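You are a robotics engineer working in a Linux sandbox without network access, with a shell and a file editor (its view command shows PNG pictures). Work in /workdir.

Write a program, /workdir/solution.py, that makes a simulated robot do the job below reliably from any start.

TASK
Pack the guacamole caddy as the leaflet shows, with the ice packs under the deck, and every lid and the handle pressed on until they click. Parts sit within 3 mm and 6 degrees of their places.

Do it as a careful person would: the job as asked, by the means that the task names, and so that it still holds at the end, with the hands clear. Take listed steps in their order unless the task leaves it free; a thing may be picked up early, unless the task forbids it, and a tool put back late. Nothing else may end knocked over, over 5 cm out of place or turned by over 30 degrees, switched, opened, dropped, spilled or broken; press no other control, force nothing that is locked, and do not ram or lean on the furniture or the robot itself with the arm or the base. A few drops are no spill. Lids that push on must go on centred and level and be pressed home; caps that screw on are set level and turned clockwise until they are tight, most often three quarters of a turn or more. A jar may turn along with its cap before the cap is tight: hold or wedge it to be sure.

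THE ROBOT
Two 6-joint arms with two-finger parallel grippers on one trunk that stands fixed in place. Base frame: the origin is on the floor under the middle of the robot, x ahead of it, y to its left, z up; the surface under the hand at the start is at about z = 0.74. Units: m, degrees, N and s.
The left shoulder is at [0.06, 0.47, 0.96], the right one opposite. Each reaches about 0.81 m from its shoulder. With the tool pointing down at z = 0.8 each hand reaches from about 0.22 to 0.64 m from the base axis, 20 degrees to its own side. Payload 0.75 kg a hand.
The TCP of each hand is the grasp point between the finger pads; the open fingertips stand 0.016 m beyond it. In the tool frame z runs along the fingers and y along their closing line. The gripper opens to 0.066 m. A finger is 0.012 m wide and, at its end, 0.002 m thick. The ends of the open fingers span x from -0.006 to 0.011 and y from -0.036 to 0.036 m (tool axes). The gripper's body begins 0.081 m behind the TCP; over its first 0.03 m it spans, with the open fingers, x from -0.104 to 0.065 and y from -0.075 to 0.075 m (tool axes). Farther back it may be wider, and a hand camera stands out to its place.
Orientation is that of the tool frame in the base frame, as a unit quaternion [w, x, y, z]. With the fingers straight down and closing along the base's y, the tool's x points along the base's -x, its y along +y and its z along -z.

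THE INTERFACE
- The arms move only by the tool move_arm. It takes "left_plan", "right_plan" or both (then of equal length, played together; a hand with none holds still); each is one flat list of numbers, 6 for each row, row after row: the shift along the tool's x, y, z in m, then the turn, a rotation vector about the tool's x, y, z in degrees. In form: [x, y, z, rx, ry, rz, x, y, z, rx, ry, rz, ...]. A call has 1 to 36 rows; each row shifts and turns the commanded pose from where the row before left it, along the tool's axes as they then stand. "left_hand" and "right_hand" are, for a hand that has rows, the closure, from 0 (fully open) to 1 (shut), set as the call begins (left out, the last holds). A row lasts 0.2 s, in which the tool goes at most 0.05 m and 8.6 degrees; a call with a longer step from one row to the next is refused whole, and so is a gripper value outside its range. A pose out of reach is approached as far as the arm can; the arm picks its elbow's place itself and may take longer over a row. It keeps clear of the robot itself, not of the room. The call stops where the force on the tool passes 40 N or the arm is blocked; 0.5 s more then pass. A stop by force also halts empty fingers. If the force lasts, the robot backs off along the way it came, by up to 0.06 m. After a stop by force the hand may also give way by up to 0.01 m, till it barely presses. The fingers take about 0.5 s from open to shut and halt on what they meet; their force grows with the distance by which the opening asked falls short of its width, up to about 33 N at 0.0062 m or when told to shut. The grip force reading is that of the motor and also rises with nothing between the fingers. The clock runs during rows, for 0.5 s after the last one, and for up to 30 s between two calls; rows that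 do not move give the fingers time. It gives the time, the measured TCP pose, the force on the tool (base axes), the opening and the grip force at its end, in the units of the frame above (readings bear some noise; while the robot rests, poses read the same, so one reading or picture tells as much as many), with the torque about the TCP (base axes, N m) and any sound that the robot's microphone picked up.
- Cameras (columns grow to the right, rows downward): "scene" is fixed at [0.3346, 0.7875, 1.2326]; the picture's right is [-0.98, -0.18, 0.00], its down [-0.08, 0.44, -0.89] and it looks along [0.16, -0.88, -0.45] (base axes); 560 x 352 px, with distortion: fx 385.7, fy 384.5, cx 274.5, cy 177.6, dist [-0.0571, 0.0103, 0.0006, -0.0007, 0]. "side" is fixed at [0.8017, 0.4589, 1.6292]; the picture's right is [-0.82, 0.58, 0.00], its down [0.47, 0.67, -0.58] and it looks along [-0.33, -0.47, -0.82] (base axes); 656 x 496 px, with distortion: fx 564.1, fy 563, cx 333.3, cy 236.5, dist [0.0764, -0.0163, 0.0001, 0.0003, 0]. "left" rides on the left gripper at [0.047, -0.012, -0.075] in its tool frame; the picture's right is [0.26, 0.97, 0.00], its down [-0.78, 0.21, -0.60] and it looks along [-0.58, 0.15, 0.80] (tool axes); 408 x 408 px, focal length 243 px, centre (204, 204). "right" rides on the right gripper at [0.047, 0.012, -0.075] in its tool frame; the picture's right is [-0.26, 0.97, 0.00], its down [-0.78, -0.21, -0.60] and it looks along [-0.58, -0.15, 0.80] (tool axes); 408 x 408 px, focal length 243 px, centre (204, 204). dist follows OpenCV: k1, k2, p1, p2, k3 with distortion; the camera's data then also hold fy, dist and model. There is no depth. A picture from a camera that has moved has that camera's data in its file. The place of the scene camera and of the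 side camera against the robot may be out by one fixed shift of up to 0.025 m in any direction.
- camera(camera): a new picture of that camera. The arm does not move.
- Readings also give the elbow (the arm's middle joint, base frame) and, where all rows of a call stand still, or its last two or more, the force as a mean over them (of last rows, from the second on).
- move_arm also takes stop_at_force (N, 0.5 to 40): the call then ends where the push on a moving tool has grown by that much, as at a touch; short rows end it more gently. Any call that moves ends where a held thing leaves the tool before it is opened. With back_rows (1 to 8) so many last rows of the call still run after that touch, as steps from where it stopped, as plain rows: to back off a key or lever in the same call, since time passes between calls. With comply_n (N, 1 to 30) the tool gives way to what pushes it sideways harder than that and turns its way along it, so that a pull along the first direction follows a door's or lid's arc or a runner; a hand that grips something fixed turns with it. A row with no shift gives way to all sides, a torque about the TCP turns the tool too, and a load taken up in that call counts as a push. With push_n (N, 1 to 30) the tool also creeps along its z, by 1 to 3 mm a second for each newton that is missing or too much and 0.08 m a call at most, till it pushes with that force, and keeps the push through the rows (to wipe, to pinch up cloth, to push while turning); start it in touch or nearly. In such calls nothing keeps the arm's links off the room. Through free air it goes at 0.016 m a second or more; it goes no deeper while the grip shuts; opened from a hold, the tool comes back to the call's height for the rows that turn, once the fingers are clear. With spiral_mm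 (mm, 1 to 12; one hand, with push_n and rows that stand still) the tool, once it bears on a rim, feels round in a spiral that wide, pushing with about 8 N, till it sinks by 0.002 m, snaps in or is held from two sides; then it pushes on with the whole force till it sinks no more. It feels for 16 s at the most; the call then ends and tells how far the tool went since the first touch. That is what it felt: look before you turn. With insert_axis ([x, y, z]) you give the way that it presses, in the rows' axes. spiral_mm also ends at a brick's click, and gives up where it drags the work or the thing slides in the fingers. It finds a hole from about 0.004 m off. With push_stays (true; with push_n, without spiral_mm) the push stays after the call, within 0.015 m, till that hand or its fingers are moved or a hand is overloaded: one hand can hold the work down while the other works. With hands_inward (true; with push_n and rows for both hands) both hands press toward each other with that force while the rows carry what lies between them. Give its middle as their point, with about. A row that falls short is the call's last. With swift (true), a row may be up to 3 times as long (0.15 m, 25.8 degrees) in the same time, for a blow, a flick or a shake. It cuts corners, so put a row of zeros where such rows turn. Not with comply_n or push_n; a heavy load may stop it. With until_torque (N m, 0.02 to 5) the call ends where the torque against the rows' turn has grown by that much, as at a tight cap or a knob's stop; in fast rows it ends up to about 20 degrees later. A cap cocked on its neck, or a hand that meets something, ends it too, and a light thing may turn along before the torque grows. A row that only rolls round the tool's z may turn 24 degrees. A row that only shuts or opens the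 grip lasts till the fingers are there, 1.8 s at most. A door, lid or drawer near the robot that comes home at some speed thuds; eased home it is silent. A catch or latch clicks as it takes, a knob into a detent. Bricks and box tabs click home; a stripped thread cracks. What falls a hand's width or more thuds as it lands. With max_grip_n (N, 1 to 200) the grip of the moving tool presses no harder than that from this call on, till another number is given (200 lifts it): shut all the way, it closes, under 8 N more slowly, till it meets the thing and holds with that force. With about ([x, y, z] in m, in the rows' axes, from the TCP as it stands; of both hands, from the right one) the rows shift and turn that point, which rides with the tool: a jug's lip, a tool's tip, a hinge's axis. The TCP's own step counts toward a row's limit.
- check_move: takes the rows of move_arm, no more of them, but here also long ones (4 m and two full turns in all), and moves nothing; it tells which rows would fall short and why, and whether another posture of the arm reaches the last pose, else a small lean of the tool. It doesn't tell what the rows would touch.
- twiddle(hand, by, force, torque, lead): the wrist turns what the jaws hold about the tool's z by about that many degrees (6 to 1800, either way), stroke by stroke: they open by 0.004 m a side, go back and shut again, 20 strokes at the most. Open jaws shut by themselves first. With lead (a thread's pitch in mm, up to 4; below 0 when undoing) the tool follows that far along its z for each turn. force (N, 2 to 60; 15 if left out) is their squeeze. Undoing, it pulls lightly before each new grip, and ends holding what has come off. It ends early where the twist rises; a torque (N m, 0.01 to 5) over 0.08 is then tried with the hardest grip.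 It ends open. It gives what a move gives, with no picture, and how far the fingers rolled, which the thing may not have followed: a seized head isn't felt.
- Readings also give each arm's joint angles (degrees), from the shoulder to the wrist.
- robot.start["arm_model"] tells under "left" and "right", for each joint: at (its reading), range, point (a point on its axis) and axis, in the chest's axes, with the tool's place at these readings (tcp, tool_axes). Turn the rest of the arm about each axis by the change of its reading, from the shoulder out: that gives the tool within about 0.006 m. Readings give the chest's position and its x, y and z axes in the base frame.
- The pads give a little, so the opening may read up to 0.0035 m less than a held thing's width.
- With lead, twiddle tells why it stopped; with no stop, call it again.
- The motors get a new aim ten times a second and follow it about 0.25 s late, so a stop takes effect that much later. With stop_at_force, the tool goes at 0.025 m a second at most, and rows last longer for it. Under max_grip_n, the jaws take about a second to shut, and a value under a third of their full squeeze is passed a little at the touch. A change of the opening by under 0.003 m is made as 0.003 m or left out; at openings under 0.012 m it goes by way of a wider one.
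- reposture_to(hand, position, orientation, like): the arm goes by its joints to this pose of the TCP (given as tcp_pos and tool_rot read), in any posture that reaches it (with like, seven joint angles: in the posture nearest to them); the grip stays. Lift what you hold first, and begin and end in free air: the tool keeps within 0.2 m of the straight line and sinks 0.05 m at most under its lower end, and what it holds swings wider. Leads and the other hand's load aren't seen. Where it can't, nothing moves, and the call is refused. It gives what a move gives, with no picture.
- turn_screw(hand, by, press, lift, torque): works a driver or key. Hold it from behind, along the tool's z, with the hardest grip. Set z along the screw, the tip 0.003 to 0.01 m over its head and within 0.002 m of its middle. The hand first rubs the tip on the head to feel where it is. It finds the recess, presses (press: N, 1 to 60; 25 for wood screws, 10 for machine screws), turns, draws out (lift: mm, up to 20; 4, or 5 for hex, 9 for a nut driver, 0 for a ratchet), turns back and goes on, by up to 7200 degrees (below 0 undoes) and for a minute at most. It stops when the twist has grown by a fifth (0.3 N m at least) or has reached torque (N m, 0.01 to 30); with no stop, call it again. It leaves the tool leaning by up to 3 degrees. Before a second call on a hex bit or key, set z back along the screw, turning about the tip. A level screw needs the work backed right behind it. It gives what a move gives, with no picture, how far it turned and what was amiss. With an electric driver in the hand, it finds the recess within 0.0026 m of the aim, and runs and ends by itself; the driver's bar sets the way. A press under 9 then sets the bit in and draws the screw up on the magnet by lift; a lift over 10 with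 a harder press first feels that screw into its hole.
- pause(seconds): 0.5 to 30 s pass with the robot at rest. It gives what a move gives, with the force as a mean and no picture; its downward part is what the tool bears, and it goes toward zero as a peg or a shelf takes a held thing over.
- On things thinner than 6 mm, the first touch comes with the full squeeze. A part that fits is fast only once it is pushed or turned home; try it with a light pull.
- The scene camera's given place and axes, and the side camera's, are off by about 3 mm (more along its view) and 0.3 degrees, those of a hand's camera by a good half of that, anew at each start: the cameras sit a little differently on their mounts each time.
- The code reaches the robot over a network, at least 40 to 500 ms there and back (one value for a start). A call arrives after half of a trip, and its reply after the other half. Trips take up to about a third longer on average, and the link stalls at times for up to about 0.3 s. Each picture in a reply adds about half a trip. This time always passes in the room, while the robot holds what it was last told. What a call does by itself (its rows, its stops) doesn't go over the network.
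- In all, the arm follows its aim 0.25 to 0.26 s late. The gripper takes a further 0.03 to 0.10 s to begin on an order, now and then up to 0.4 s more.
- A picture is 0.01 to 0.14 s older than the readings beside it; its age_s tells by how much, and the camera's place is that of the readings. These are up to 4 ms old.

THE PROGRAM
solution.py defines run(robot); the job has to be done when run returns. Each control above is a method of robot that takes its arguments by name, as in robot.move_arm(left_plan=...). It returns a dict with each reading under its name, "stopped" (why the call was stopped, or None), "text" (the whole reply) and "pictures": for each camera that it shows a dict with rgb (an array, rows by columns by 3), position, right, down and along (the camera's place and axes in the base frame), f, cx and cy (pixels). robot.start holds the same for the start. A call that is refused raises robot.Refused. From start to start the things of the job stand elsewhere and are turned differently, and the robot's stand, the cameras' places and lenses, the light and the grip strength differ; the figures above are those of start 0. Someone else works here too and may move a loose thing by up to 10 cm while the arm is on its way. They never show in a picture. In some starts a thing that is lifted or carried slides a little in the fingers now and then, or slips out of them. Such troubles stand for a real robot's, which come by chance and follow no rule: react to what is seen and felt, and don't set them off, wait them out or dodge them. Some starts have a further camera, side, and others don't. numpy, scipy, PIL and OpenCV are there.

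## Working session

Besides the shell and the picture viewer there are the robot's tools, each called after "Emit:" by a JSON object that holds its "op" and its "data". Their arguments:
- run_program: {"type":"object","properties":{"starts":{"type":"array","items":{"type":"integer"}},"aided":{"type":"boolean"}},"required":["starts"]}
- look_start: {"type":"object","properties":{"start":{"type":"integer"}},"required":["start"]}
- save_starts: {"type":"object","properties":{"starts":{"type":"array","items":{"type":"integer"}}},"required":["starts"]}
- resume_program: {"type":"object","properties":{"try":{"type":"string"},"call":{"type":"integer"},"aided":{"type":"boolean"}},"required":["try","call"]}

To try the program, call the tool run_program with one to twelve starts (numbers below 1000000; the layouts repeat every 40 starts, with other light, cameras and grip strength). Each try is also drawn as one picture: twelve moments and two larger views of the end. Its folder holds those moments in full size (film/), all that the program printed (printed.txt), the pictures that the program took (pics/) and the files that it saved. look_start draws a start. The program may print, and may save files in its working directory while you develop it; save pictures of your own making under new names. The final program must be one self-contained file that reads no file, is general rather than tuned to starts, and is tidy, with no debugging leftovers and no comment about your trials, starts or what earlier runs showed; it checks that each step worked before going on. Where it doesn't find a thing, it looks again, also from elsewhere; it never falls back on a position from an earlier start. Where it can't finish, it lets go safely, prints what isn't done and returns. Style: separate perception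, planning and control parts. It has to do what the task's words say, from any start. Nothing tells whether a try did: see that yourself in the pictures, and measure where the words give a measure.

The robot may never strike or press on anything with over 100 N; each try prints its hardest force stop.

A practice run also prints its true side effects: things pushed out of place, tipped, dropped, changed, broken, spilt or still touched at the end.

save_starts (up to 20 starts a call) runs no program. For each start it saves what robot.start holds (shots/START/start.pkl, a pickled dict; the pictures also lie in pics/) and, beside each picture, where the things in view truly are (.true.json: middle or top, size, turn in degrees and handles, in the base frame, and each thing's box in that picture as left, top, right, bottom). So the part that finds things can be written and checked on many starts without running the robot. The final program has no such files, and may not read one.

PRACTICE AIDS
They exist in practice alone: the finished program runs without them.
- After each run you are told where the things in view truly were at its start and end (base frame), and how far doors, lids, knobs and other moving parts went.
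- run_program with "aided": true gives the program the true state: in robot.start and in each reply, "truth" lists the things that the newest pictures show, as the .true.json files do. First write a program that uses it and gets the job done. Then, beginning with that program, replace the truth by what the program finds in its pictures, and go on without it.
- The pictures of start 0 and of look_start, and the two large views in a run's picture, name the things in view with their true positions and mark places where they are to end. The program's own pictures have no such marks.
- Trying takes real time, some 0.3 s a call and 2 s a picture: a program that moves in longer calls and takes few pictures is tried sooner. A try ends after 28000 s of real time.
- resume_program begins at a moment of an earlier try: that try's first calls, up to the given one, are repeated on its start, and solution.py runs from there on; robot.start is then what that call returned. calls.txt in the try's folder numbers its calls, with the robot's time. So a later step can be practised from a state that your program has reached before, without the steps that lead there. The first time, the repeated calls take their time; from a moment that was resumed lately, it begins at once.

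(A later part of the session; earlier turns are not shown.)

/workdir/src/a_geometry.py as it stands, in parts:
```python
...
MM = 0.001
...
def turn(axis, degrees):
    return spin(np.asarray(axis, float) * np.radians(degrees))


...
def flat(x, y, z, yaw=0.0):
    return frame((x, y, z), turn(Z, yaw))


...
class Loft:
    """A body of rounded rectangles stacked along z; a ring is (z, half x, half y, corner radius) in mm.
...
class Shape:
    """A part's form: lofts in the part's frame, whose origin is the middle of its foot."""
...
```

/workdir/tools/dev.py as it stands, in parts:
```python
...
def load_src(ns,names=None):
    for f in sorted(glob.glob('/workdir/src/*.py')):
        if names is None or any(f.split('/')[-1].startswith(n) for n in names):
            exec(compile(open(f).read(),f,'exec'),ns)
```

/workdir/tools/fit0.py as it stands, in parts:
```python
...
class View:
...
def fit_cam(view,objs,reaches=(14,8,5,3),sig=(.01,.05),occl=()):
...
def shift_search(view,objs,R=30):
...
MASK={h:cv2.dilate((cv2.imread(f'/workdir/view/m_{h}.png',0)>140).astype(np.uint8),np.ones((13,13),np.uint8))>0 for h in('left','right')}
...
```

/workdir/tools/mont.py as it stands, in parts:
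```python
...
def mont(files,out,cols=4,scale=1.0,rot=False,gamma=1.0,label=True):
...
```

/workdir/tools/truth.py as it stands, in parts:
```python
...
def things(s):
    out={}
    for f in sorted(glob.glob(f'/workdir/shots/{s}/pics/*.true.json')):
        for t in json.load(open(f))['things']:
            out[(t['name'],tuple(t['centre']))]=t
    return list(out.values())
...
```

```bash
cd /workdir && cat tools/fit0.py tools/geo.py tools/mont.py tools/truth.py tools/dev.py
```

```text
# early fitter used for measuring geometry
from dev import *
load_src(globals(),['a_'])
class View:
    def __init__(s,pic,open_mask=None):
        s.rgb=pic['rgb']; s.f=pic['f']; s.c=np.array([pic['cx'],pic['cy']])-0.5
        u,_,vt=np.linalg.svd(np.stack([pic['right'],pic['down'],pic['along']],1))
        s.read=frame(pic['position'],u@vt); s.pose=s.read.copy()
        s.img=cv2.GaussianBlur(s.rgb.astype(np.float32),(0,0),0.7)
        s.mask=open_mask
    def project(s,P,pose=None):
        pose=s.pose if pose is None else pose
        q=(P-pose[:3,3])@pose[:3,:3]
        return q[...,:2]/np.maximum(q[...,2:],1e-3)*s.f+s.c,q[...,2]
    def ray(s,uv):
        uv=np.asarray(uv,float)
        return np.concatenate([(uv-s.c)/s.f,np.ones(uv.shape[:-1]+(1,))],-1)@s.pose[:3,:3].T
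    def on_plane(s,uv,z):
        d=s.ray(uv); return s.pose[:3,3]+d*((z-s.pose[2,3])/d[...,2:])
def outline(view,shape,pose,others=(),spacing=4.):
    a,b,nl,nr,cr=shape.lines
    eye=carry(inverse(pose),view.pose[:3,3])
    to=eye-(a+b)/2
    fl,fr=(nl*to).sum(1)>0,(nr*to).sum(1)>0
    k=np.flatnonzero((fl!=fr)|(cr&fl&fr))
    a,b=a[k],b[k]; sil=(fl!=fr)[k]; out=nl[k]+nr[k]
    da=np.linalg.norm(np.cross(unit(a-eye),unit(b-eye)),axis=1)*view.f*1.15
    cum=np.cumsum(da); t=np.arange(spacing/2,cum[-1],spacing); i=np.searchsorted(cum,t)
    P=b[i]+(a[i]-b[i])*((cum[i]-t)/da[i])[:,None]; T=unit(b[i]-a[i])
    W=carry(pose,P); uv,z=view.project(W)
    h,w=view.rgb.shape[:2]
    ok=(z>.02)&(uv>3).all(1)&(uv[:,0]<w-4)&(uv[:,1]<h-4)
    if view.mask is not None: ok[ok]=~view.mask[uv[ok,1].round().astype(int),uv[ok,0].round().astype(int)]
    ok[ok]=~shape.blocks(eye,P[ok])
    for sh,po in others:
        inv=inverse(po); ok[ok]=~sh.blocks(carry(inv,view.pose[:3,3]),carry(inv,W[ok]))
    P,T,W,uv,i=P[ok],T[ok],W[ok],uv[ok],i[ok]
    t2=unit(view.project(W+1e-4*T@pose[:3,:3].T)[0]-uv); n=np.stack([t2[:,1],-t2[:,0]],1)
    n*=np.sign(((view.project(W+1e-4*out[i]@pose[:3,:3].T)[0]-uv)*n).sum(1)+1e-12)[:,None]
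    return dict(P=P,uv=uv,n=n,sil=sil[i],line=k[i])
def candidates(view,uv,n,reach):
    s=np.arange(-reach-2,reach+2.1,.5); t=np.stack([-n[:,1],n[:,0]],1)
    prof=0
    for o in(-1.2,0,1.2):
        q=(uv+o*t)[:,None]+n[:,None]*s[None,:,None]
        prof=prof+cv2.remap(view.img,q[...,0].astype(np.float32),q[...,1].astype(np.float32),cv2.INTER_CUBIC,borderMode=cv2.BORDER_REPLICATE)/3
    g=(prof[:,4:]-prof[:,:-4])/2; m=(prof[:,4:]+prof[:,:-4])/2; s=s[2:-2]
    mu=unit(m); lum=(g*mu).sum(-1); chroma=np.linalg.norm(g-lum[...,None]*mu,axis=-1)
    e=np.hypot(lum,2.5*chroma)
    peak=(e[:,1:-1]>=e[:,:-2])&(e[:,1:-1]>e[:,2:])
    sub=.25*(e[:,:-2]-e[:,2:])/np.minimum(e[:,:-2]-2*e[:,1:-1]+e[:,2:],-1e-6)
    rel=(e/(np.linalg.norm(m,axis=-1)+30))[:,1:-1]
    sc=np.where(peak,rel**2/(rel**2+.04**2),0)
    k=np.argsort(-sc,1)[:,:4]; r=np.arange(len(uv))[:,None]
    return (s[1:-1]+np.clip(sub,-.5,.5))[r,k],sc[r,k]
def fit_cam(view,objs,reaches=(14,8,5,3),sig=(.01,.05),occl=()):
    for reach in reaches:
        S=[outline(view,sh,po,[o for o in list(objs)+list(occl) if o[1] is not po]) for sh,po in objs]
        W=np.concatenate([carry(po,s['P']) for s,(sh,po) in zip(S,objs)]); uv=np.concatenate([s['uv'] for s in S]); n=np.concatenate([s['n'] for s in S])
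        if len(uv)<10: return None
        off,sc=candidates(view,uv,n,reach)
        for sg in np.geomspace(reach/2,max(reach/5,.6),5):
            d=((view.project(W)[0]-uv)*n).sum(1)
            J=np.stack([((view.project(W,nudged(view.pose,e*1e-5))[0]-uv)*n).sum(1)-d for e in np.eye(6)],1)/1e-5
            w=sc*np.exp(-(off-d[:,None])**2/2/sg**2); w=w/(w.sum(1,keepdims=True)+.15)
            ws=w.sum(1); r=(w*(off-d[:,None])).sum(1)
            L=np.diag(np.repeat(1/np.array(sig)**2,3))
            H=(J.T*ws)@J/(4*sg**2)+L
            view.pose=nudged(view.pose,np.linalg.solve(H,J.T@r/(4*sg**2)-L@gap(view.pose,view.read)))
    return dict(n=len(uv),inl=ws.mean(),rms=np.sqrt((w*(off-d[:,None])**2).sum()/w.sum()),cov=np.linalg.inv(H))
def shift_search(view,objs,R=30):
    S=[outline(view,sh,po,[o for o in objs if o[1] is not po],6) for sh,po in objs]
    uv=np.concatenate([s['uv'] for s in S]); n=np.concatenate([s['n'] for s in S])
    if len(uv)<10: return
    img=np.log(cv2.GaussianBlur(view.img,(0,0),1.5)+15)
    gx,gy=cv2.Sobel(img,-1,1,0)/8,cv2.Sobel(img,-1,0,1)/8
    if view.mask is not None: gx[view.mask]=0; gy[view.mask]=0
    sh=np.stack(np.meshgrid(np.arange(-R,R+1,2),np.arange(-R,R+1,2)),-1).reshape(-1,2)
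    best=None; base=view.pose
    W=np.concatenate([carry(po,s['P']) for s,(_,po) in zip(S,objs)])
    for roll in(-4,-2,0,2,4):
        rot=turn(base[:3,2],roll)
        Rm=np.stack([Rotation.from_rotvec(base[:3,:3]@np.array([b,-a,0])/view.f).as_matrix()@rot@base[:3,:3] for a,b in sh]) 
        q=np.einsum('pj,sjk->spk',W-base[:3,3],Rm); q=np.round(q[...,:2]/q[...,2:]*view.f+view.c).astype(int)
        ok=((q>=0)&(q<408)).all(-1); q=np.clip(q,0,407)
        e=np.linalg.norm(gx[q[...,1],q[...,0]]*n[:,0,None]+gy[q[...,1],q[...,0]]*n[:,1,None],axis=-1)
        sc=(np.minimum(e,.12)*ok).sum(1); k=sc.argmax()
        if best is None or sc[k]>best[0]: best=(sc[k],Rm[k])
    view.pose=frame(base[:3,3],best[1])
def draw(view,objs,scale=2,crop=None,gamma=.8,spacing=3):
    im=view.rgb[...,::-1]
    im=(255*(im/255.)**gamma).astype(np.uint8)
    x0,y0,x1,y1=crop or (0,0,im.shape[1],im.shape[0])
    im=cv2.resize(im[y0:y1,x0:x1],None,fx=scale,fy=scale,interpolation=cv2.INTER_CUBIC)
    for sh,po in objs:
        s=outline(view,sh,po,[o for o in objs if o[1] is not po],spacing)
        for (u,v),si in zip(s['uv'],s['sil']):
            cv2.circle(im,(int(((u-x0+.5)*scale-.5)*16),int(((v-y0+.5)*scale-.5)*16)),14,(255,0,255) if si else (0,255,255),-1,cv2.LINE_AA,4)
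    return np.ascontiguousarray(im[::-1,::-1])
def rectify(view,z,cx,cy,hx,hy,ppm=4):
    xs=cx+hx-(np.arange(int(2*hx*1000*ppm))+.5)/ppm/1000; ys=cy+hy-(np.arange(int(2*hy*1000*ppm))+.5)/ppm/1000
    P=np.stack(np.broadcast_arrays(xs[:,None],ys[None,:],z),-1); uv,_=view.project(P)
    im=cv2.remap(view.rgb[...,::-1].copy(),uv[...,0].astype(np.float32),uv[...,1].astype(np.float32),cv2.INTER_CUBIC)
    return (255*(im/255.)**.8).astype(np.uint8)
def grid(im,hx,hy,ppm=4,step=10):
    for k in range(-300,301,step):
        r=int(round((hx*1000-k)*ppm)); c=int(round((hy*1000-k)*ppm))
        if 0<=r<im.shape[0]: im[r,::4]=(0,0,255); cv2.putText(im,str(k),(0,r),0,.35,(0,255,255),1)
        if 0<=c<im.shape[1]: im[::4,c]=(0,0,255); cv2.putText(im,str(k),(c-8,10),0,.33,(0,255,255),1)
    return im
MASK={h:cv2.dilate((cv2.imread(f'/workdir/view/m_{h}.png',0)>140).astype(np.uint8),np.ones((13,13),np.uint8))>0 for h in('left','right')}
def views(run):
    L=pickle.load(open(f'/workdir/runs/{run}/log.pkl','rb')); out=[]
    for p in L['pics']:
        v=View(p['pic'],MASK.get(p['cam'])); v.hand=p['cam']; v.rd=p['read']; v.truth=p['truth']; v.tag=p['tag']; out.append(v)
    return out
from fit0 import *
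G=dict(dk_r=5,h_x=36,h_y1=-14,h_y2=-88,h_r=23.7,s_y=32,s_r=12.7,t_y=86,t_a=55.5,t_b=25.5,
 b_b=131,b_r=7,b_h=57,bi_a=77,bi_b=128,b_floor=3,so_y=141.5,so_r=9,so_ri=5.6,so_z0=25,so_z1=57,
 l_x=70,l_y=101,l_z=47,b_bev=2,rb_y1=48.5,rb_y2=108.5,rb_x=57.5,rb_h=3,rb_w=1,rb_l=30,rb_l2=18,so_top=57,b_a=80,b_dr=0.01,ld_r0=28.5,ld_h=24,ld_kb=1,cv_b0=1,
 c_r0=21,c_r1=23,c_z=25,c_r2=24.5,c_r3=25,c_ri=23.5,
 ld_r=28.5,ld_z=10,ld_bev=1.5,ld_k=8,
 tb_in=2.5,tb_in1=2,tb_z=25,tb_r=5,
 cv_z=10,cv_r=5,cv_bev=2,cv_ka=7,cv_kb=22,
 ic_r=4,ic_bev=3,sh_r=11.5,sh_z=80,sh_r2=12,hd_y=141.5,hd_r=5,hd_g=55,hd_bend=25)
def bevel(z,a,b,r,e,up=True,n=3):
    t=np.radians(np.linspace(0,90,n+1))
    R=[(z-e+e*np.sin(k) if up else z+e-e*np.sin(k),a-e+e*np.cos(k),b-e+e*np.cos(k),max(r-e+e*np.cos(k),.2)) for k in t]
    return R if up else R[::-1]
def build(G):
    g=type('g',(),G); S={}
    hole=lambda r,x,y: Loft([(0,r),(8,r)],'white',(x,y,0),hollow=True,creases=(1,))
    S['deck']=Shape(Loft([(0,76,127,g.dk_r),(8,76,127,g.dk_r)],'white',creases=(1,)),*[hole(g.h_r,s*g.h_x,y) for s in(-1,1) for y in(g.h_y1,g.h_y2)],hole(g.s_r,0,g.s_y),Loft([(0,g.t_a,g.t_b,.3),(8,g.t_a,g.t_b,.3)],'white',(0,g.t_y,0),hollow=True,creases=(1,)))
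    S['base']=Shape(Loft([(0,g.b_a-g.b_dr,g.b_b-g.b_dr,g.b_r),(g.b_h,g.b_a,g.b_b,g.b_r)],'teal',creases=(1,)),Loft([(g.b_floor,g.bi_a,g.bi_b,g.b_r-3),(g.b_h,g.bi_a,g.bi_b,g.b_r-3)],'teal',hollow=True,creases=(1,),unseen=(0,)),
       *[Loft([(g.so_z0,g.so_r),(g.so_z1,g.so_r)],'teal',(0,s*g.so_y,0),creases=(1,)) for s in(-1,1)],*[Loft([(g.so_z0+3,g.so_ri),(g.so_z1,g.so_ri)],'teal',(0,s*g.so_y,0),creases=(1,),hollow=True) for s in(-1,1)],
       *[Loft([(g.b_floor,(77-g.l_x)/2,(128-g.l_y)/2,.1),(g.l_z,(77-g.l_x)/2,(128-g.l_y)/2,.1)],'teal',(sx*(77+g.l_x)/2,sy*(128+g.l_y)/2,0),creases=(1,)) for sx in(-1,1) for sy in(-1,1)],
       *[Loft([(g.b_floor,g.rb_l,g.rb_w,.1),(g.b_floor+g.rb_h,g.rb_l,g.rb_w,.1)],'teal',(0,sy*y,0),creases=(1,)) for y in(g.rb_y1,g.rb_y2) for sy in(-1,1)],
       *[Loft([(g.b_floor,g.rb_w,g.rb_l2,.1),(g.b_floor+g.rb_h,g.rb_w,g.rb_l2,.1)],'teal',(sx*g.rb_x,sy*(g.rb_y1+g.rb_y2)/2,0),creases=(1,)) for sx in(-1,1) for sy in(-1,1)])
    S['cup']=Shape(Loft([(0,g.c_r0),(g.c_z,g.c_r1),(g.c_z+.01,g.c_r2),(50,g.c_r3)],'red',creases=(3,)))
    S['lid']=Shape(Loft([(0,g.ld_r0),(g.ld_z,g.ld_r),(g.ld_z+.01,g.ld_k),(g.ld_h,g.ld_k)],'white',creases=(1,-1,)))
    S['tub']=Shape(Loft([(0,27-g.tb_in,57-g.tb_in,g.tb_r-1.5),(g.tb_z,27-g.tb_in1,57-g.tb_in1,g.tb_r-1.5),(g.tb_z+.01,27,57,g.tb_r),(50,27,57,g.tb_r)],'cream',creases=(3,)))
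    S['cover']=Shape(Loft(bevel(0,30.5,60.5,g.cv_r,g.cv_b0,False)+bevel(g.cv_z,30.5,60.5,g.cv_r,g.cv_bev),'lime'),Loft([(g.cv_z,g.cv_ka,g.cv_kb,2)]+bevel(24,g.cv_ka,g.cv_kb,2,1.5),'lime',unseen=(0,)))
    S['ice']=Shape(Loft(bevel(0,27.5,55,g.ic_r,g.ic_bev,False)+bevel(18,27.5,55,g.ic_r,g.ic_bev),'blue'))
    S['shaker']=Shape(Loft([(0,g.sh_r),(g.sh_z,g.sh_r),(g.sh_z+.01,g.sh_r2)]+bevel(96,g.sh_r2,g.sh_r2,g.sh_r2,4),'orange',unseen=(0,)))
    alongy=turn(X,-90)
    S['handle']=Shape(*[Loft([(0,g.hd_r),(135-g.hd_bend,g.hd_r)],'steel',(0,s*g.hd_y,0),unseen=(0,1)) for s in(-1,1)],Loft([(-g.hd_y+g.hd_bend,g.hd_r),(g.hd_y-g.hd_bend,g.hd_r)],'steel',(0,0,135),alongy,unseen=(0,1)),Loft([(-g.hd_g,11),(g.hd_g,11)],'teal',(0,0,135),alongy))
    return S
KIND={'ice':'ice','deck':'deck','guacamole':'tub','cup lid':'lid','cover':'cover','shaker':'shaker','handle':'handle','caddy':'base',' cup':'cup'}
def scene(truth):
    out=[]
    for t in truth:
        k=next((v for n,v in KIND.items() if n in t['name']),None)
        if k is None or t['tilt']>2: continue
        yaw=t['yaw']+(90 if k in('deck','base','handle') else 0)
        out.append((k,flat(*t['centre'][:2],t['foot_top_z'][0],yaw)))
    return out
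def bundle(V,scenes,G,free,iters=3,reach=3,verbose=True):
    for it in range(iters):
        S=build(G); SP={k:build({**G,k:G[k]+.05}) for k in free}
        nP=len(free); H=np.eye(nP)/2.**2; b=np.zeros(nP); keep=[]
        for v,sc in zip(V,scenes):
            objs=[(S[k],p) for k,p in sc]; rows=[]
            for k,p in sc:
                o=outline(v,S[k],p,[q for q in objs if q[1] is not p],3)
                if len(o['uv'])<3: continue
                A,B=S[k].lines[:2]; li=o['line']; fr=np.linalg.norm(o['P']-A[li],axis=1)/np.linalg.norm(B[li]-A[li],axis=1)
                W=carry(p,o['P']); off,s=candidates(v,o['uv'],o['n'],reach)
                sg=reach/3; w=s*np.exp(-off**2/2/sg**2); w/=w.sum(1,keepdims=True)+.15
                Jc=np.stack([((v.project(W,nudged(v.pose,e*1e-5))[0]-o['uv'])*o['n']).sum(1) for e in np.eye(6)],1)/1e-5
                Jp=np.zeros((len(W),nP))
                for j,name in enumerate(free):
                    A2,B2=SP[name][k].lines[:2]
                    if A2.shape!=A.shape or np.allclose(A2,A,atol=1e-9): continue
                    Jp[:,j]=((v.project(carry(p,A2[li]+(B2[li]-A2[li])*fr[:,None]))[0]-o['uv'])*o['n']).sum(1)/.05
                rows.append((Jc,Jp,w.sum(1),(w*off).sum(1)))
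            Jc,Jp,ws,r=(np.concatenate(x) for x in zip(*rows))
            L=np.diag(np.repeat(1/np.array([.01,.05])**2,3))
            Hcc=(Jc.T*ws)@Jc+L; Hcp=(Jc.T*ws)@Jp; bc=Jc.T@r-L@gap(v.pose,v.read); K=np.linalg.inv(Hcc)
            H+=(Jp.T*ws)@Jp-Hcp.T@K@Hcp; b+=Jp.T@r-Hcp.T@K@bc; keep.append((K,Hcp,bc))
        d=np.linalg.solve(H,b)*1.3
        for v,(K,Hcp,bc) in zip(V,keep): v.pose=nudged(v.pose,K@(bc-Hcp@d))
        for k,x in zip(free,d): G[k]+=x
    if verbose: print(' '.join(f'{k}={G[k]:.2f}({s:.2f})' for k,s in zip(free,np.sqrt(np.diag(np.linalg.inv(H))))))
import sys,glob,cv2,numpy as np,os
def mont(files,out,cols=4,scale=1.0,rot=False,gamma=1.0,label=True):
    ims=[]
    for f in files:
        i=cv2.imread(f) if isinstance(f,str) else f.copy()
        if rot: i=np.ascontiguousarray(i[::-1,::-1])
        if gamma!=1: i=(255*(i/255.)**gamma).astype(np.uint8)
        if scale!=1: i=cv2.resize(i,None,fx=scale,fy=scale,interpolation=cv2.INTER_CUBIC)
        if label and isinstance(f,str): cv2.putText(i,os.path.basename(f)[:-4],(3,14),0,.5,(0,255,255),1)
        ims.append(i)
    h=max(i.shape[0] for i in ims); w=max(i.shape[1] for i in ims)
    ims=[cv2.copyMakeBorder(i,0,h-i.shape[0],0,w-i.shape[1],0) for i in ims]
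    while len(ims)%cols: ims.append(np.zeros_like(ims[0]))
    cv2.imwrite(out,np.vstack([np.hstack(ims[i:i+cols]) for i in range(0,len(ims),cols)]))
if __name__=='__main__':
    import argparse
    a=argparse.ArgumentParser(); a.add_argument('f',nargs='+'); a.add_argument('-o',default='/workdir/view/a.png'); a.add_argument('-c',type=int,default=4); a.add_argument('-s',type=float,default=1); a.add_argument('-r',action='store_true'); a.add_argument('-g',type=float,default=1)
    a=a.parse_args(); mont(a.f,a.o,a.c,a.s,a.r,a.g)
import json,glob,pickle
def things(s):
    out={}
    for f in sorted(glob.glob(f'/workdir/shots/{s}/pics/*.true.json')):
        for t in json.load(open(f))['things']:
            out[(t['name'],tuple(t['centre']))]=t
    return list(out.values())
def start(s): return pickle.load(open(f'/workdir/shots/{s}/start.pkl','rb'))
import sys,pickle,glob,numpy as np,cv2
sys.path.insert(0,'/workdir/tools')
from mont import mont
def load_src(ns,names=None):
    for f in sorted(glob.glob('/workdir/src/*.py')):
        if names is None or any(f.split('/')[-1].startswith(n) for n in names):
            exec(compile(open(f).read(),f,'exec'),ns)
```

```bash
cd /workdir && cat > tools/sv.py <<'E'
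from dev import *
def logs():
    return {int(f.split('start')[1].split('/')[0]):pickle.load(open(f,'rb')) for f in glob.glob('/workdir/runs/010_start*/log.pkl')}
if __name__=='__main__':
    L=logs()
    s=int(sys.argv[1]); ims=[p['pic']['rgb'][::-1,::-1,::-1] for p in L[s]['pics']]
    mont(ims,'/workdir/view/a.png',4)
    ims=[L[s]['pics'][6]['pic']['rgb'][::-1,::-1,::-1] for s in sorted(L)]
    mont(ims,'/workdir/view/b.png',4)
E
python3 tools/sv.py 28
```

```text
(no output)
```

View /workdir/view/a.png

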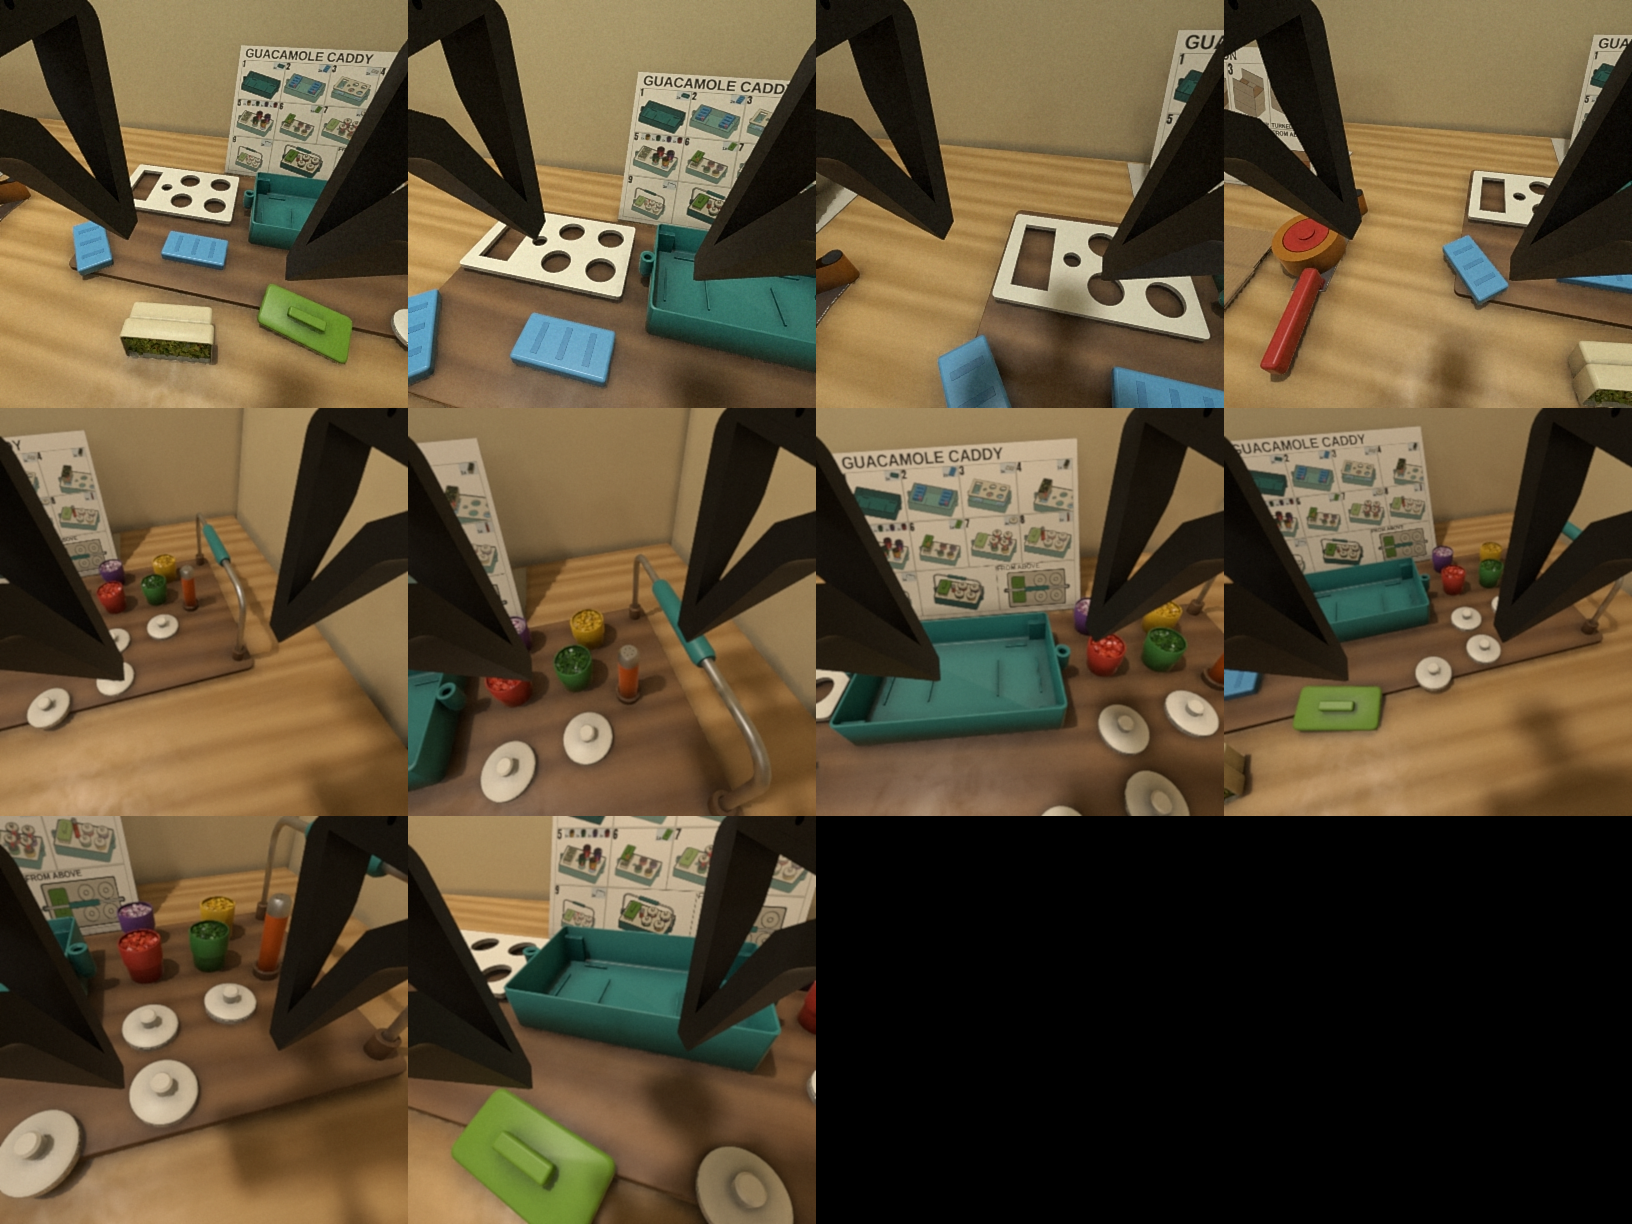

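View /workdir/view/b.png

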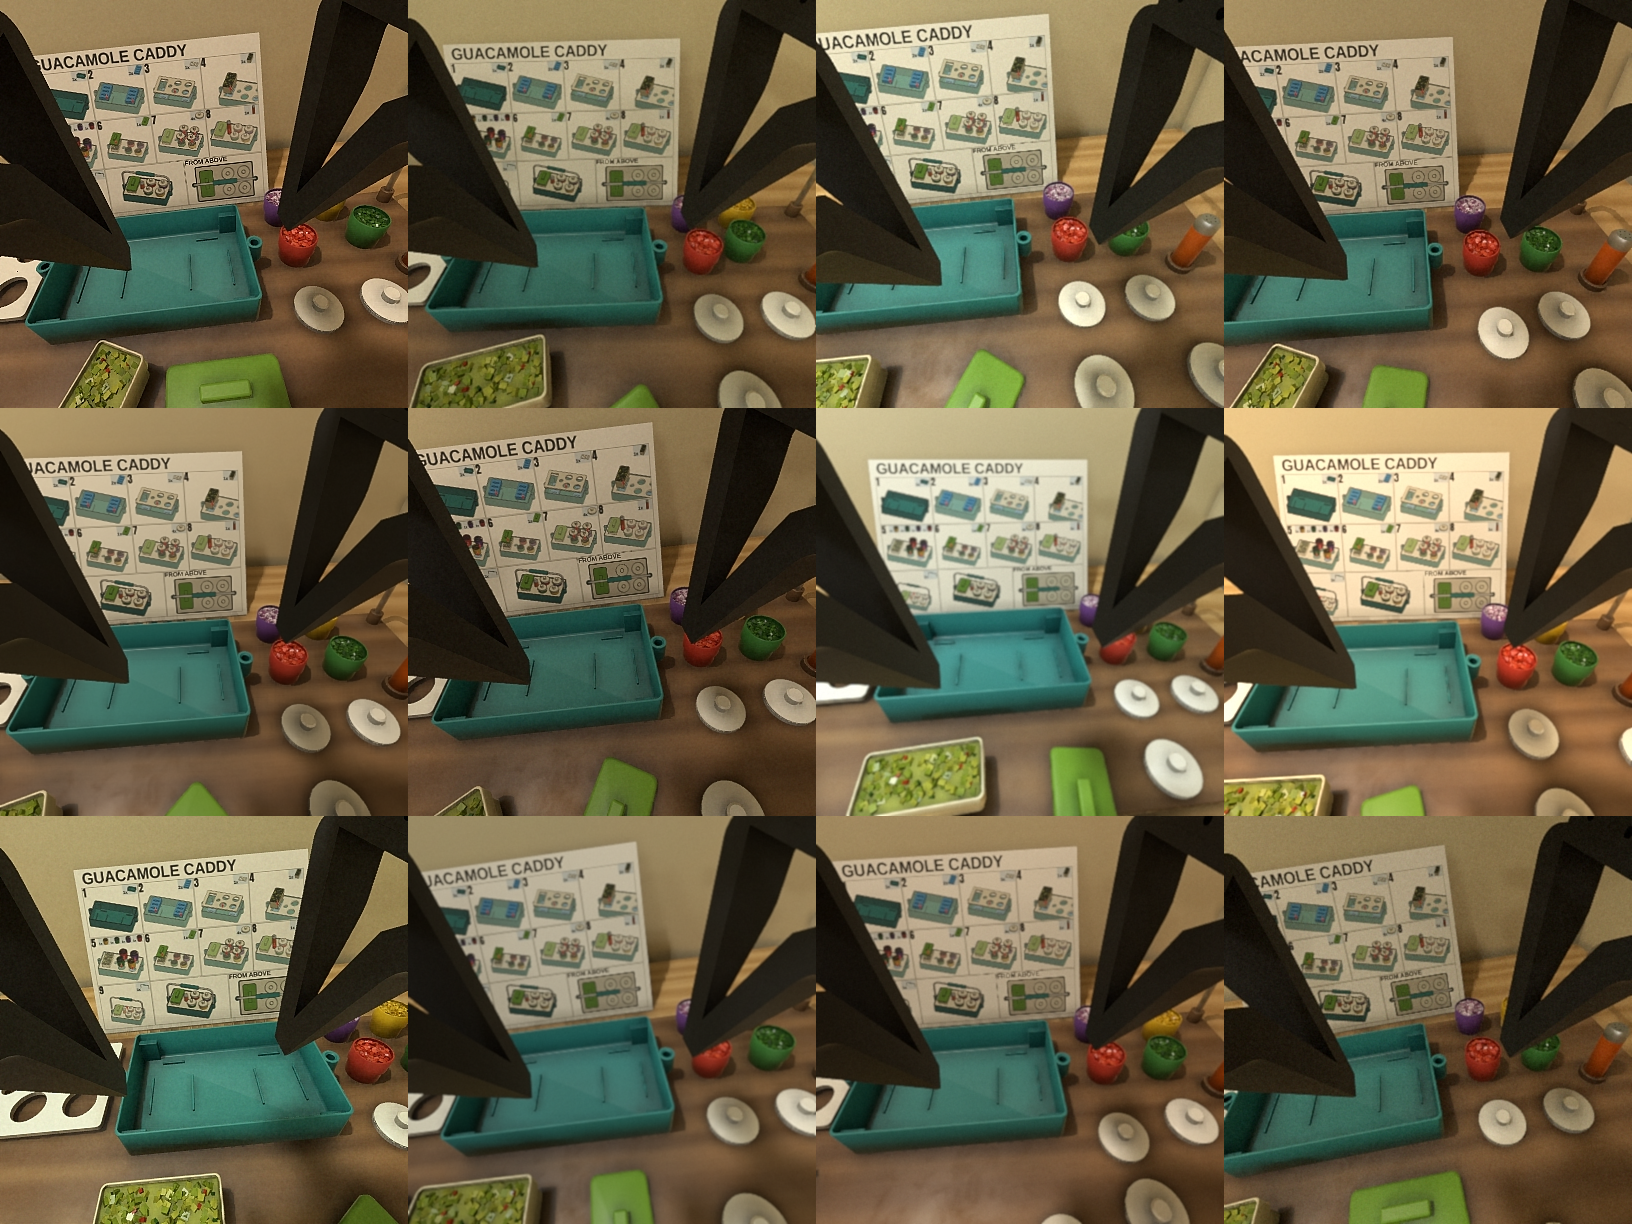

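```bash
cd /workdir && for r in runs/004_start0 runs/005_start0 runs/006_start0 runs/007_start0; do echo $r; ls $r; ls $r/film | tr '\n' ' '; echo; tail -3 $r/calls.txt | cut -c1-150; done; python3 -c "
import json
d=json.load(open('shots/0/pics/000_side.true.json')); print(d.keys()); 
for t in d['things'][:3]: print(t)
print([t['name'] for t in d['things']])"
```

```text
runs/004_start0
calls.txt
film
film.png
log.pkl
pics
printed.txt
solution.py
00_0s.png 01_0s.png 02_0s.png 03_5s.png 04_5s.png 05_5s.png 06_5s.png 07_5s.png 08_5s.png 09_9s.png 10_9s.png 11_9s.png 
5 7.4 s move_arm
6 8.8 s move_arm
7 9.0 s camera
runs/005_start0
calls.txt
film
film.png
log.pkl
pics
printed.txt
solution.py
00_0s.png 01_6s.png 02_6s.png 03_11s.png 04_16s.png 05_16s.png 06_22s.png 07_22s.png 08_27s.png 09_33s.png 10_33s.png 11_36s.png 
34 34.0 s move_arm
35 35.0 s move_arm
36 35.9 s move_arm
runs/006_start0
calls.txt
film
film.png
log.pkl
pics
printed.txt
solution.py
00_0s.png 01_5s.png 02_11s.png 03_23s.png 04_29s.png 05_34s.png 06_41s.png 07_46s.png 08_52s.png 09_66s.png 10_73s.png 11_78s.png 
68 77.0 s move_arm
69 77.2 s camera
70 77.6 s camera
runs/007_start0
calls.txt
film
film.png
log.pkl
pics
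printed.txt
solution.py
00_0s.png 01_17s.png 02_35s.png 03_46s.png 04_65s.png 05_84s.png 06_104s.png 07_123s.png 08_147s.png 09_165s.png 10_197s.png 11_233s.png 
164 230.1 s camera
165 232.4 s move_arm
166 232.7 s camera
dict_keys(['time_s', 'things'])
{'name': 'blue ice pack', 'centre': [0.489, 0.295, 0.761], 'size': [0.055, 0.11, 0.018], 'yaw': -26.0, 'tilt': 0, 'foot_top_z': [0.752, 0.77], 'box': [410, 351, 462, 425]}
{'name': 'blue ice pack', 'centre': [0.465, 0.118, 0.761], 'size': [0.055, 0.11, 0.018], 'yaw': -20.0, 'tilt': 0, 'foot_top_z': [0.752, 0.77], 'box': [355, 269, 402, 331]}
{'name': 'white cup deck', 'centre': [0.65, 0.195, 0.765], 'size': [0.254, 0.152, 0.008], 'yaw': -90.0, 'tilt': 0, 'foot_top_z': [0.761, 0.769], 'box': [234, 310, 403, 494]}
['blue ice pack', 'blue ice pack', 'white cup deck', 'guacamole tub', 'red tomato cup', 'purple onion cup', 'green cilantro cup', 'yellow corn cup', 'orange chili shaker', 'green tub cover', 'white cup lid', 'white cup lid', 'white cup lid', 'white cup lid', 'carrying handle', 'teal caddy base']
```

View /workdir/runs/007_start0/film.png

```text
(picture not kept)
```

```bash
cd /workdir && cat > src/b_parts.py <<'E'


# ======================================================================
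# The kit, the leaflet's layout and the gripper
# ======================================================================

TABLE = 0.74
BOARD = TABLE + 12 * MM
WIDEST = 66 * MM
SIDES = (-1, 1)


def bevel(z, a, b, r, size, top=True):
    """Rings that round off a loft's top or bottom edge."""
    way = 1 if top else -1
    rings = [(z - way * size * (1 - np.sin(t)), *(max(v - size * (1 - np.cos(t)), 0.2) for v in (a, b, r)))
             for t in np.radians([0, 30, 60, 90])]
    return rings[::way]


def block(a, b, bottom, top, colour, at=(0, 0), r=0.1, **options):
    return Loft([(bottom, a, b, r), (top, a, b, r)], colour, (*at, 0), **{"creases": (1,), **options})


def rod(r, bottom, top, colour, at=(0, 0), **options):
    return block(r, r, bottom, top, colour, at, r, **options)


def bar(r, start, end, colour, **options):
    way = np.subtract(end, start)
    rot = turn(X, np.degrees(np.arctan2(-way[1], way[2])))
    return Loft([(0, r), (np.linalg.norm(way), r)], colour, start, rot, **options)


def cup(colour):
    return Shape(Loft([(0, 20.5), (26, 22.5), (26.01, 25), (50, 25)], colour, creases=(3,), unseen=(1,)))


CUP_HOLES = {"red": (36, -16), "purple": (36, -88), "green": (-36, -16), "yellow": (-36, -88)}
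SHAKER_HOLE, TUB_SLOT, ICE_POCKET, SOCKET = (0, 29), (0, 82), 78, 140
BEND = [(115 + 25 * np.cos(t), 110 + 25 * np.sin(t)) for t in np.radians([0, 30, 60, 90])]

SHAPES = {
    "board": Shape(block(165, 430, 0, 12, "brown", r=15)),
    "base": Shape(
        block(80, 130.5, 0, 57, "teal", r=5.5),
        block(77.5, 128.5, 4, 57, "teal", r=3, hollow=True, unseen=(0,)),
        *[rod(10.3, 25, 57, "teal", (0, s * SOCKET)) for s in SIDES],
        *[rod(5.3, 28, 57, "teal", (0, s * SOCKET), hollow=True, unseen=(0,)) for s in SIDES],
        *[block(4.75, 14.25, 4, 44, "teal", (s * 72.75, t * 114.25), plain=True) for s in SIDES for t in SIDES]),
    "deck": Shape(
        block(76, 127, 0, 8, "white", r=6),
        *[rod(23.3, 0, 8, "white", at, hollow=True) for at in CUP_HOLES.values()],
        rod(12.6, 0, 8, "white", SHAKER_HOLE, hollow=True),
        block(55, 25, 0, 8, "white", TUB_SLOT, hollow=True)),
    "ice": Shape(Loft(bevel(0, 27.5, 55, 4.5, 4, top=False) + bevel(18, 27.5, 55, 4.5, 4), "blue")),
    "tub": Shape(Loft([(0, 23.5, 53.5, 4.5), (27, 23.5, 53.5, 4.5), (27.01, 27, 57, 6), (50, 27, 57, 6)], "cream",
                      creases=(3,), unseen=(1,))),
    "cover": Shape(Loft([(0, 30.5, 60.5, 7.5)] + bevel(10, 30.5, 60.5, 7.5, 3), "lime"),
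                   Loft([(10, 6.5, 24, 2)] + bevel(24, 6.5, 24, 2, 1.5), "lime", unseen=(0,))),
    "lid": Shape(rod(28.5, 0, 9, "white"), rod(8, 9, 24, "white", unseen=(0,))),
    "shaker": Shape(rod(11.6, 0, 80, "orange", creases=(), unseen=(0,)),
                    Loft([(80, 11.6)] + bevel(96, 11.6, 11.6, 11.6, 4), "steel", unseen=(0,))),
    "handle": Shape(
        bar(11, (0, -54, 135), (0, 54, 135), "teal"),
        *[bar(5, (0, s * a[0], a[1]), (0, s * b[0], b[1]), "steel", unseen=(0, 1), plain=a in BEND[:3])
          for s in SIDES for a, b in zip([(SOCKET, 0), *BEND], [*BEND, (54, 135)])]),
    **{colour: cup(colour) for colour in CUP_HOLES},
}
E
cat > tools/stats.py <<'E'
from fit0 import *
from sv import logs
load_src(globals(),['b_'])
KIND={'ice':'ice','deck':'deck','guacamole':'tub','cup lid':'lid','cover':'cover','shaker':'shaker','handle':'handle','caddy':'base','red':'red','purple':'purple','cilantro':'green','yellow':'yellow','board':'board'}
import truth as T
def scene(s):
    out=[]
    ts=T.things(s); names=[t['name'] for t in ts]
    dk=[t for t in ts if 'deck' in t['name']][0]['centre']
    for t in ts:
        k=next((v for n,v in KIND.items() if n in t['name']),None)
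        if k is None or k in('base','board') or t['tilt']>2: continue
        out.append((k,flat(*t['centre'][:2],t['foot_top_z'][0],t['yaw']+(90 if k in('deck','handle') else 0))))
    out+=[('base',flat(dk[0]-.03,dk[1]-.295,.752)),('board',flat(dk[0]-.06,dk[1]-.295,.74))]
    return out
if __name__=='__main__':
    L=logs(); reg={}
    for s in sorted(L):
        sc=scene(s); objs=[(SHAPES[k],p) for k,p in sc if k!='board']; ims=[]
        for i,p in enumerate(L[s]['pics']):
            v=View(p['pic'],cv2.dilate(MASK[p['side']].astype(np.uint8),np.ones((15,15),np.uint8))>0)
            shift_search(v,objs,36); r=fit_cam(v,objs); reg[s,i]=(v.pose,r)
            print(s,i,r and (r['n'],round(r['inl'],2),round(r['rms'],2)),end=' | ')
        print(flush=True)
    pickle.dump(reg,open('/workdir/view/reg.pkl','wb'))
E
cd tools && time python3 stats.py
```

```text
0 0 (475, np.float64(0.7), np.float64(0.47)) | 0 1 (601, np.float64(0.78), np.float64(0.44)) | 0 2 (398, np.float64(0.79), np.float64(0.33)) | 0 3 (158, np.float64(0.83), np.float64(0.26)) | 0 4 (326, np.float64(0.74), np.float64(0.49)) | 0 5 (495, np.float64(0.74), np.float64(0.52)) | 0 6 (591, np.float64(0.77), np.float64(0.49)) | 0 7 (469, np.float64(0.73), np.float64(0.55)) | 0 8 (495, np.float64(0.73), np.float64(0.52)) | 0 9 (594, np.float64(0.76), np.float64(0.55)) | 
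2 0 (381, np.float64(0.67), np.float64(0.62)) | 2 1 (527, np.float64(0.74), np.float64(0.54)) | 2 2 (363, np.float64(0.77), np.float64(0.46)) | 2 3 (109, np.float64(0.72), np.float64(0.42)) | 2 4 (344, np.float64(0.68), np.float64(0.56)) | 2 5 (437, np.float64(0.69), np.float64(0.54)) | 2 6 (589, np.float64(0.72), np.float64(0.55)) | 2 7 (414, np.float64(0.68), np.float64(0.6)) | 2 8 (645, np.float64(0.68), np.float64(0.53)) | 2 9 (458, np.float64(0.71), np.float64(0.65)) | 
3 0 (482, np.float64(0.67), np.float64(0.64)) | 3 1 (615, np.float64(0.67), np.float64(0.57)) | 3 2 (477, np.float64(0.68), np.float64(0.49)) | 3 3 (199, np.float64(0.64), np.float64(0.48)) | 3 4 (282, np.float64(0.68), np.float64(0.58)) | 3 5 (421, np.float64(0.71), np.float64(0.55)) | 3 6 (674, np.float64(0.73), np.float64(0.55)) | 3 7 (494, np.float64(0.68), np.float64(0.56)) | 3 8 (525, np.float64(0.7), np.float64(0.54)) | 3 9 (482, np.float64(0.72), np.float64(0.49)) | 
5 0 (443, np.float64(0.69), np.float64(0.58)) | 5 1 (549, np.float64(0.71), np.float64(0.52)) | 5 2 (456, np.float64(0.7), np.float64(0.47)) | 5 3 (197, np.float64(0.69), np.float64(0.35)) | 5 4 (247, np.float64(0.69), np.float64(0.55)) | 5 5 (376, np.float64(0.72), np.float64(0.5)) | 5 6 (615, np.float64(0.73), np.float64(0.54)) | 5 7 (481, np.float64(0.7), np.float64(0.58)) | 5 8 (518, np.float64(0.72), np.float64(0.51)) | 5 9 (523, np.float64(0.73), np.float64(0.53)) | 
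7 0 (518, np.float64(0.7), np.float64(0.53)) | 7 1 (615, np.float64(0.74), np.float64(0.48)) | 7 2 (465, np.float64(0.75), np.float64(0.39)) | 7 3 (189, np.float64(0.67), np.float64(0.49)) | 7 4 (286, np.float64(0.71), np.float64(0.53)) | 7 5 (466, np.float64(0.73), np.float64(0.53)) | 7 6 (597, np.float64(0.73), np.float64(0.54)) | 7 7 (525, np.float64(0.71), np.float64(0.57)) | 7 8 (596, np.float64(0.71), np.float64(0.51)) | 7 9 (517, np.float64(0.74), np.float64(0.53)) | 
9 0 (527, np.float64(0.64), np.float64(0.62)) | 9 1 (563, np.float64(0.64), np.float64(0.54)) | 9 2 (399, np.float64(0.68), np.float64(0.55)) | 9 3 (210, np.float64(0.73), np.float64(0.49)) | 9 4 (416, np.float64(0.73), np.float64(0.49)) | 9 5 (476, np.float64(0.74), np.float64(0.51)) | 9 6 (568, np.float64(0.74), np.float64(0.52)) | 9 7 (515, np.float64(0.73), np.float64(0.57)) | 9 8 (645, np.float64(0.74), np.float64(0.49)) | 9 9 (531, np.float64(0.72), np.float64(0.58)) | 
11 0 (375, np.float64(0.68), np.float64(0.52)) | 11 1 (449, np.float64(0.76), np.float64(0.47)) | 11 2 (216, np.float64(0.85), np.float64(0.25)) | 11 3 (64, np.float64(0.8), np.float64(0.27)) | 11 4 (384, np.float64(0.65), np.float64(0.59)) | 11 5 (540, np.float64(0.65), np.float64(0.61)) | 11 6 (592, np.float64(0.59), np.float64(0.67)) | 11 7 (442, np.float64(0.63), np.float64(0.64)) | 11 8 (598, np.float64(0.66), np.float64(0.59)) | 11 9 (584, np.float64(0.64), np.float64(0.68)) | 
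14 0 (492, np.float64(0.69), np.float64(0.53)) | 14 1 (614, np.float64(0.71), np.float64(0.5)) | 14 2 (395, np.float64(0.71), np.float64(0.42)) | 14 3 (121, np.float64(0.69), np.float64(0.41)) | 14 4 (319, np.float64(0.66), np.float64(0.59)) | 14 5 (448, np.float64(0.69), np.float64(0.58)) | 14 6 (578, np.float64(0.68), np.float64(0.6)) | 14 7 (492, np.float64(0.66), np.float64(0.6)) | 14 8 (530, np.float64(0.67), np.float64(0.57)) | 14 9 (543, np.float64(0.68), np.float64(0.67)) | 
18 0 (324, np.float64(0.61), np.float64(0.71)) | 18 1 (455, np.float64(0.59), np.float64(0.65)) | 18 2 (242, np.float64(0.69), np.float64(0.47)) | 18 3 (67, np.float64(0.83), np.float64(0.35)) | 18 4 (501, np.float64(0.75), np.float64(0.51)) | 18 5 (525, np.float64(0.74), np.float64(0.55)) | 18 6 (483, np.float64(0.73), np.float64(0.54)) | 18 7 (385, np.float64(0.75), np.float64(0.64)) | 18 8 (495, np.float64(0.74), np.float64(0.49)) | 18 9 (632, np.float64(0.76), np.float64(0.42)) | 
21 0 (497, np.float64(0.69), np.float64(0.55)) | 21 1 (643, np.float64(0.67), np.float64(0.52)) | 21 2 (396, np.float64(0.71), np.float64(0.47)) | 21 3 (201, np.float64(0.65), np.float64(0.59)) | 21 4 (442, np.float64(0.64), np.float64(0.58)) | 21 5 (504, np.float64(0.66), np.float64(0.57)) | 21 6 (583, np.float64(0.66), np.float64(0.61)) | 21 7 (473, np.float64(0.64), np.float64(0.6)) | 21 8 (676, np.float64(0.65), np.float64(0.59)) | 21 9 (530, np.float64(0.68), np.float64(0.65)) | 
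28 0 (418, np.float64(0.72), np.float64(0.48)) | 28 1 (576, np.float64(0.76), np.float64(0.45)) | 28 2 (356, np.float64(0.79), np.float64(0.29)) | 28 3 (162, np.float64(0.72), np.float64(0.6)) | 28 4 (319, np.float64(0.67), np.float64(0.59)) | 28 5 (471, np.float64(0.69), np.float64(0.55)) | 28 6 (556, np.float64(0.68), np.float64(0.59)) | 28 7 (398, np.float64(0.65), np.float64(0.61)) | 28 8 (643, np.float64(0.66), np.float64(0.56)) | 28 9 (409, np.float64(0.66), np.float64(0.62)) | 
33 0 (492, np.float64(0.68), np.float64(0.64)) | 33 1 (573, np.float64(0.61), np.float64(0.65)) | 33 2 (434, np.float64(0.65), np.float64(0.62)) | 33 3 (209, np.float64(0.65), np.float64(0.57)) | 33 4 (230, np.float64(0.67), np.float64(0.56)) | 33 5 (423, np.float64(0.71), np.float64(0.55)) | 33 6 (577, np.float64(0.7), np.float64(0.58)) | 33 7 (480, np.float64(0.68), np.float64(0.56)) | 33 8 (409, np.float64(0.71), np.float64(0.55)) | 33 9 (456, np.float64(0.68), np.float64(0.59)) | 
real	1m34.452s
user	1m31.090s
sys	0m3.196s
```

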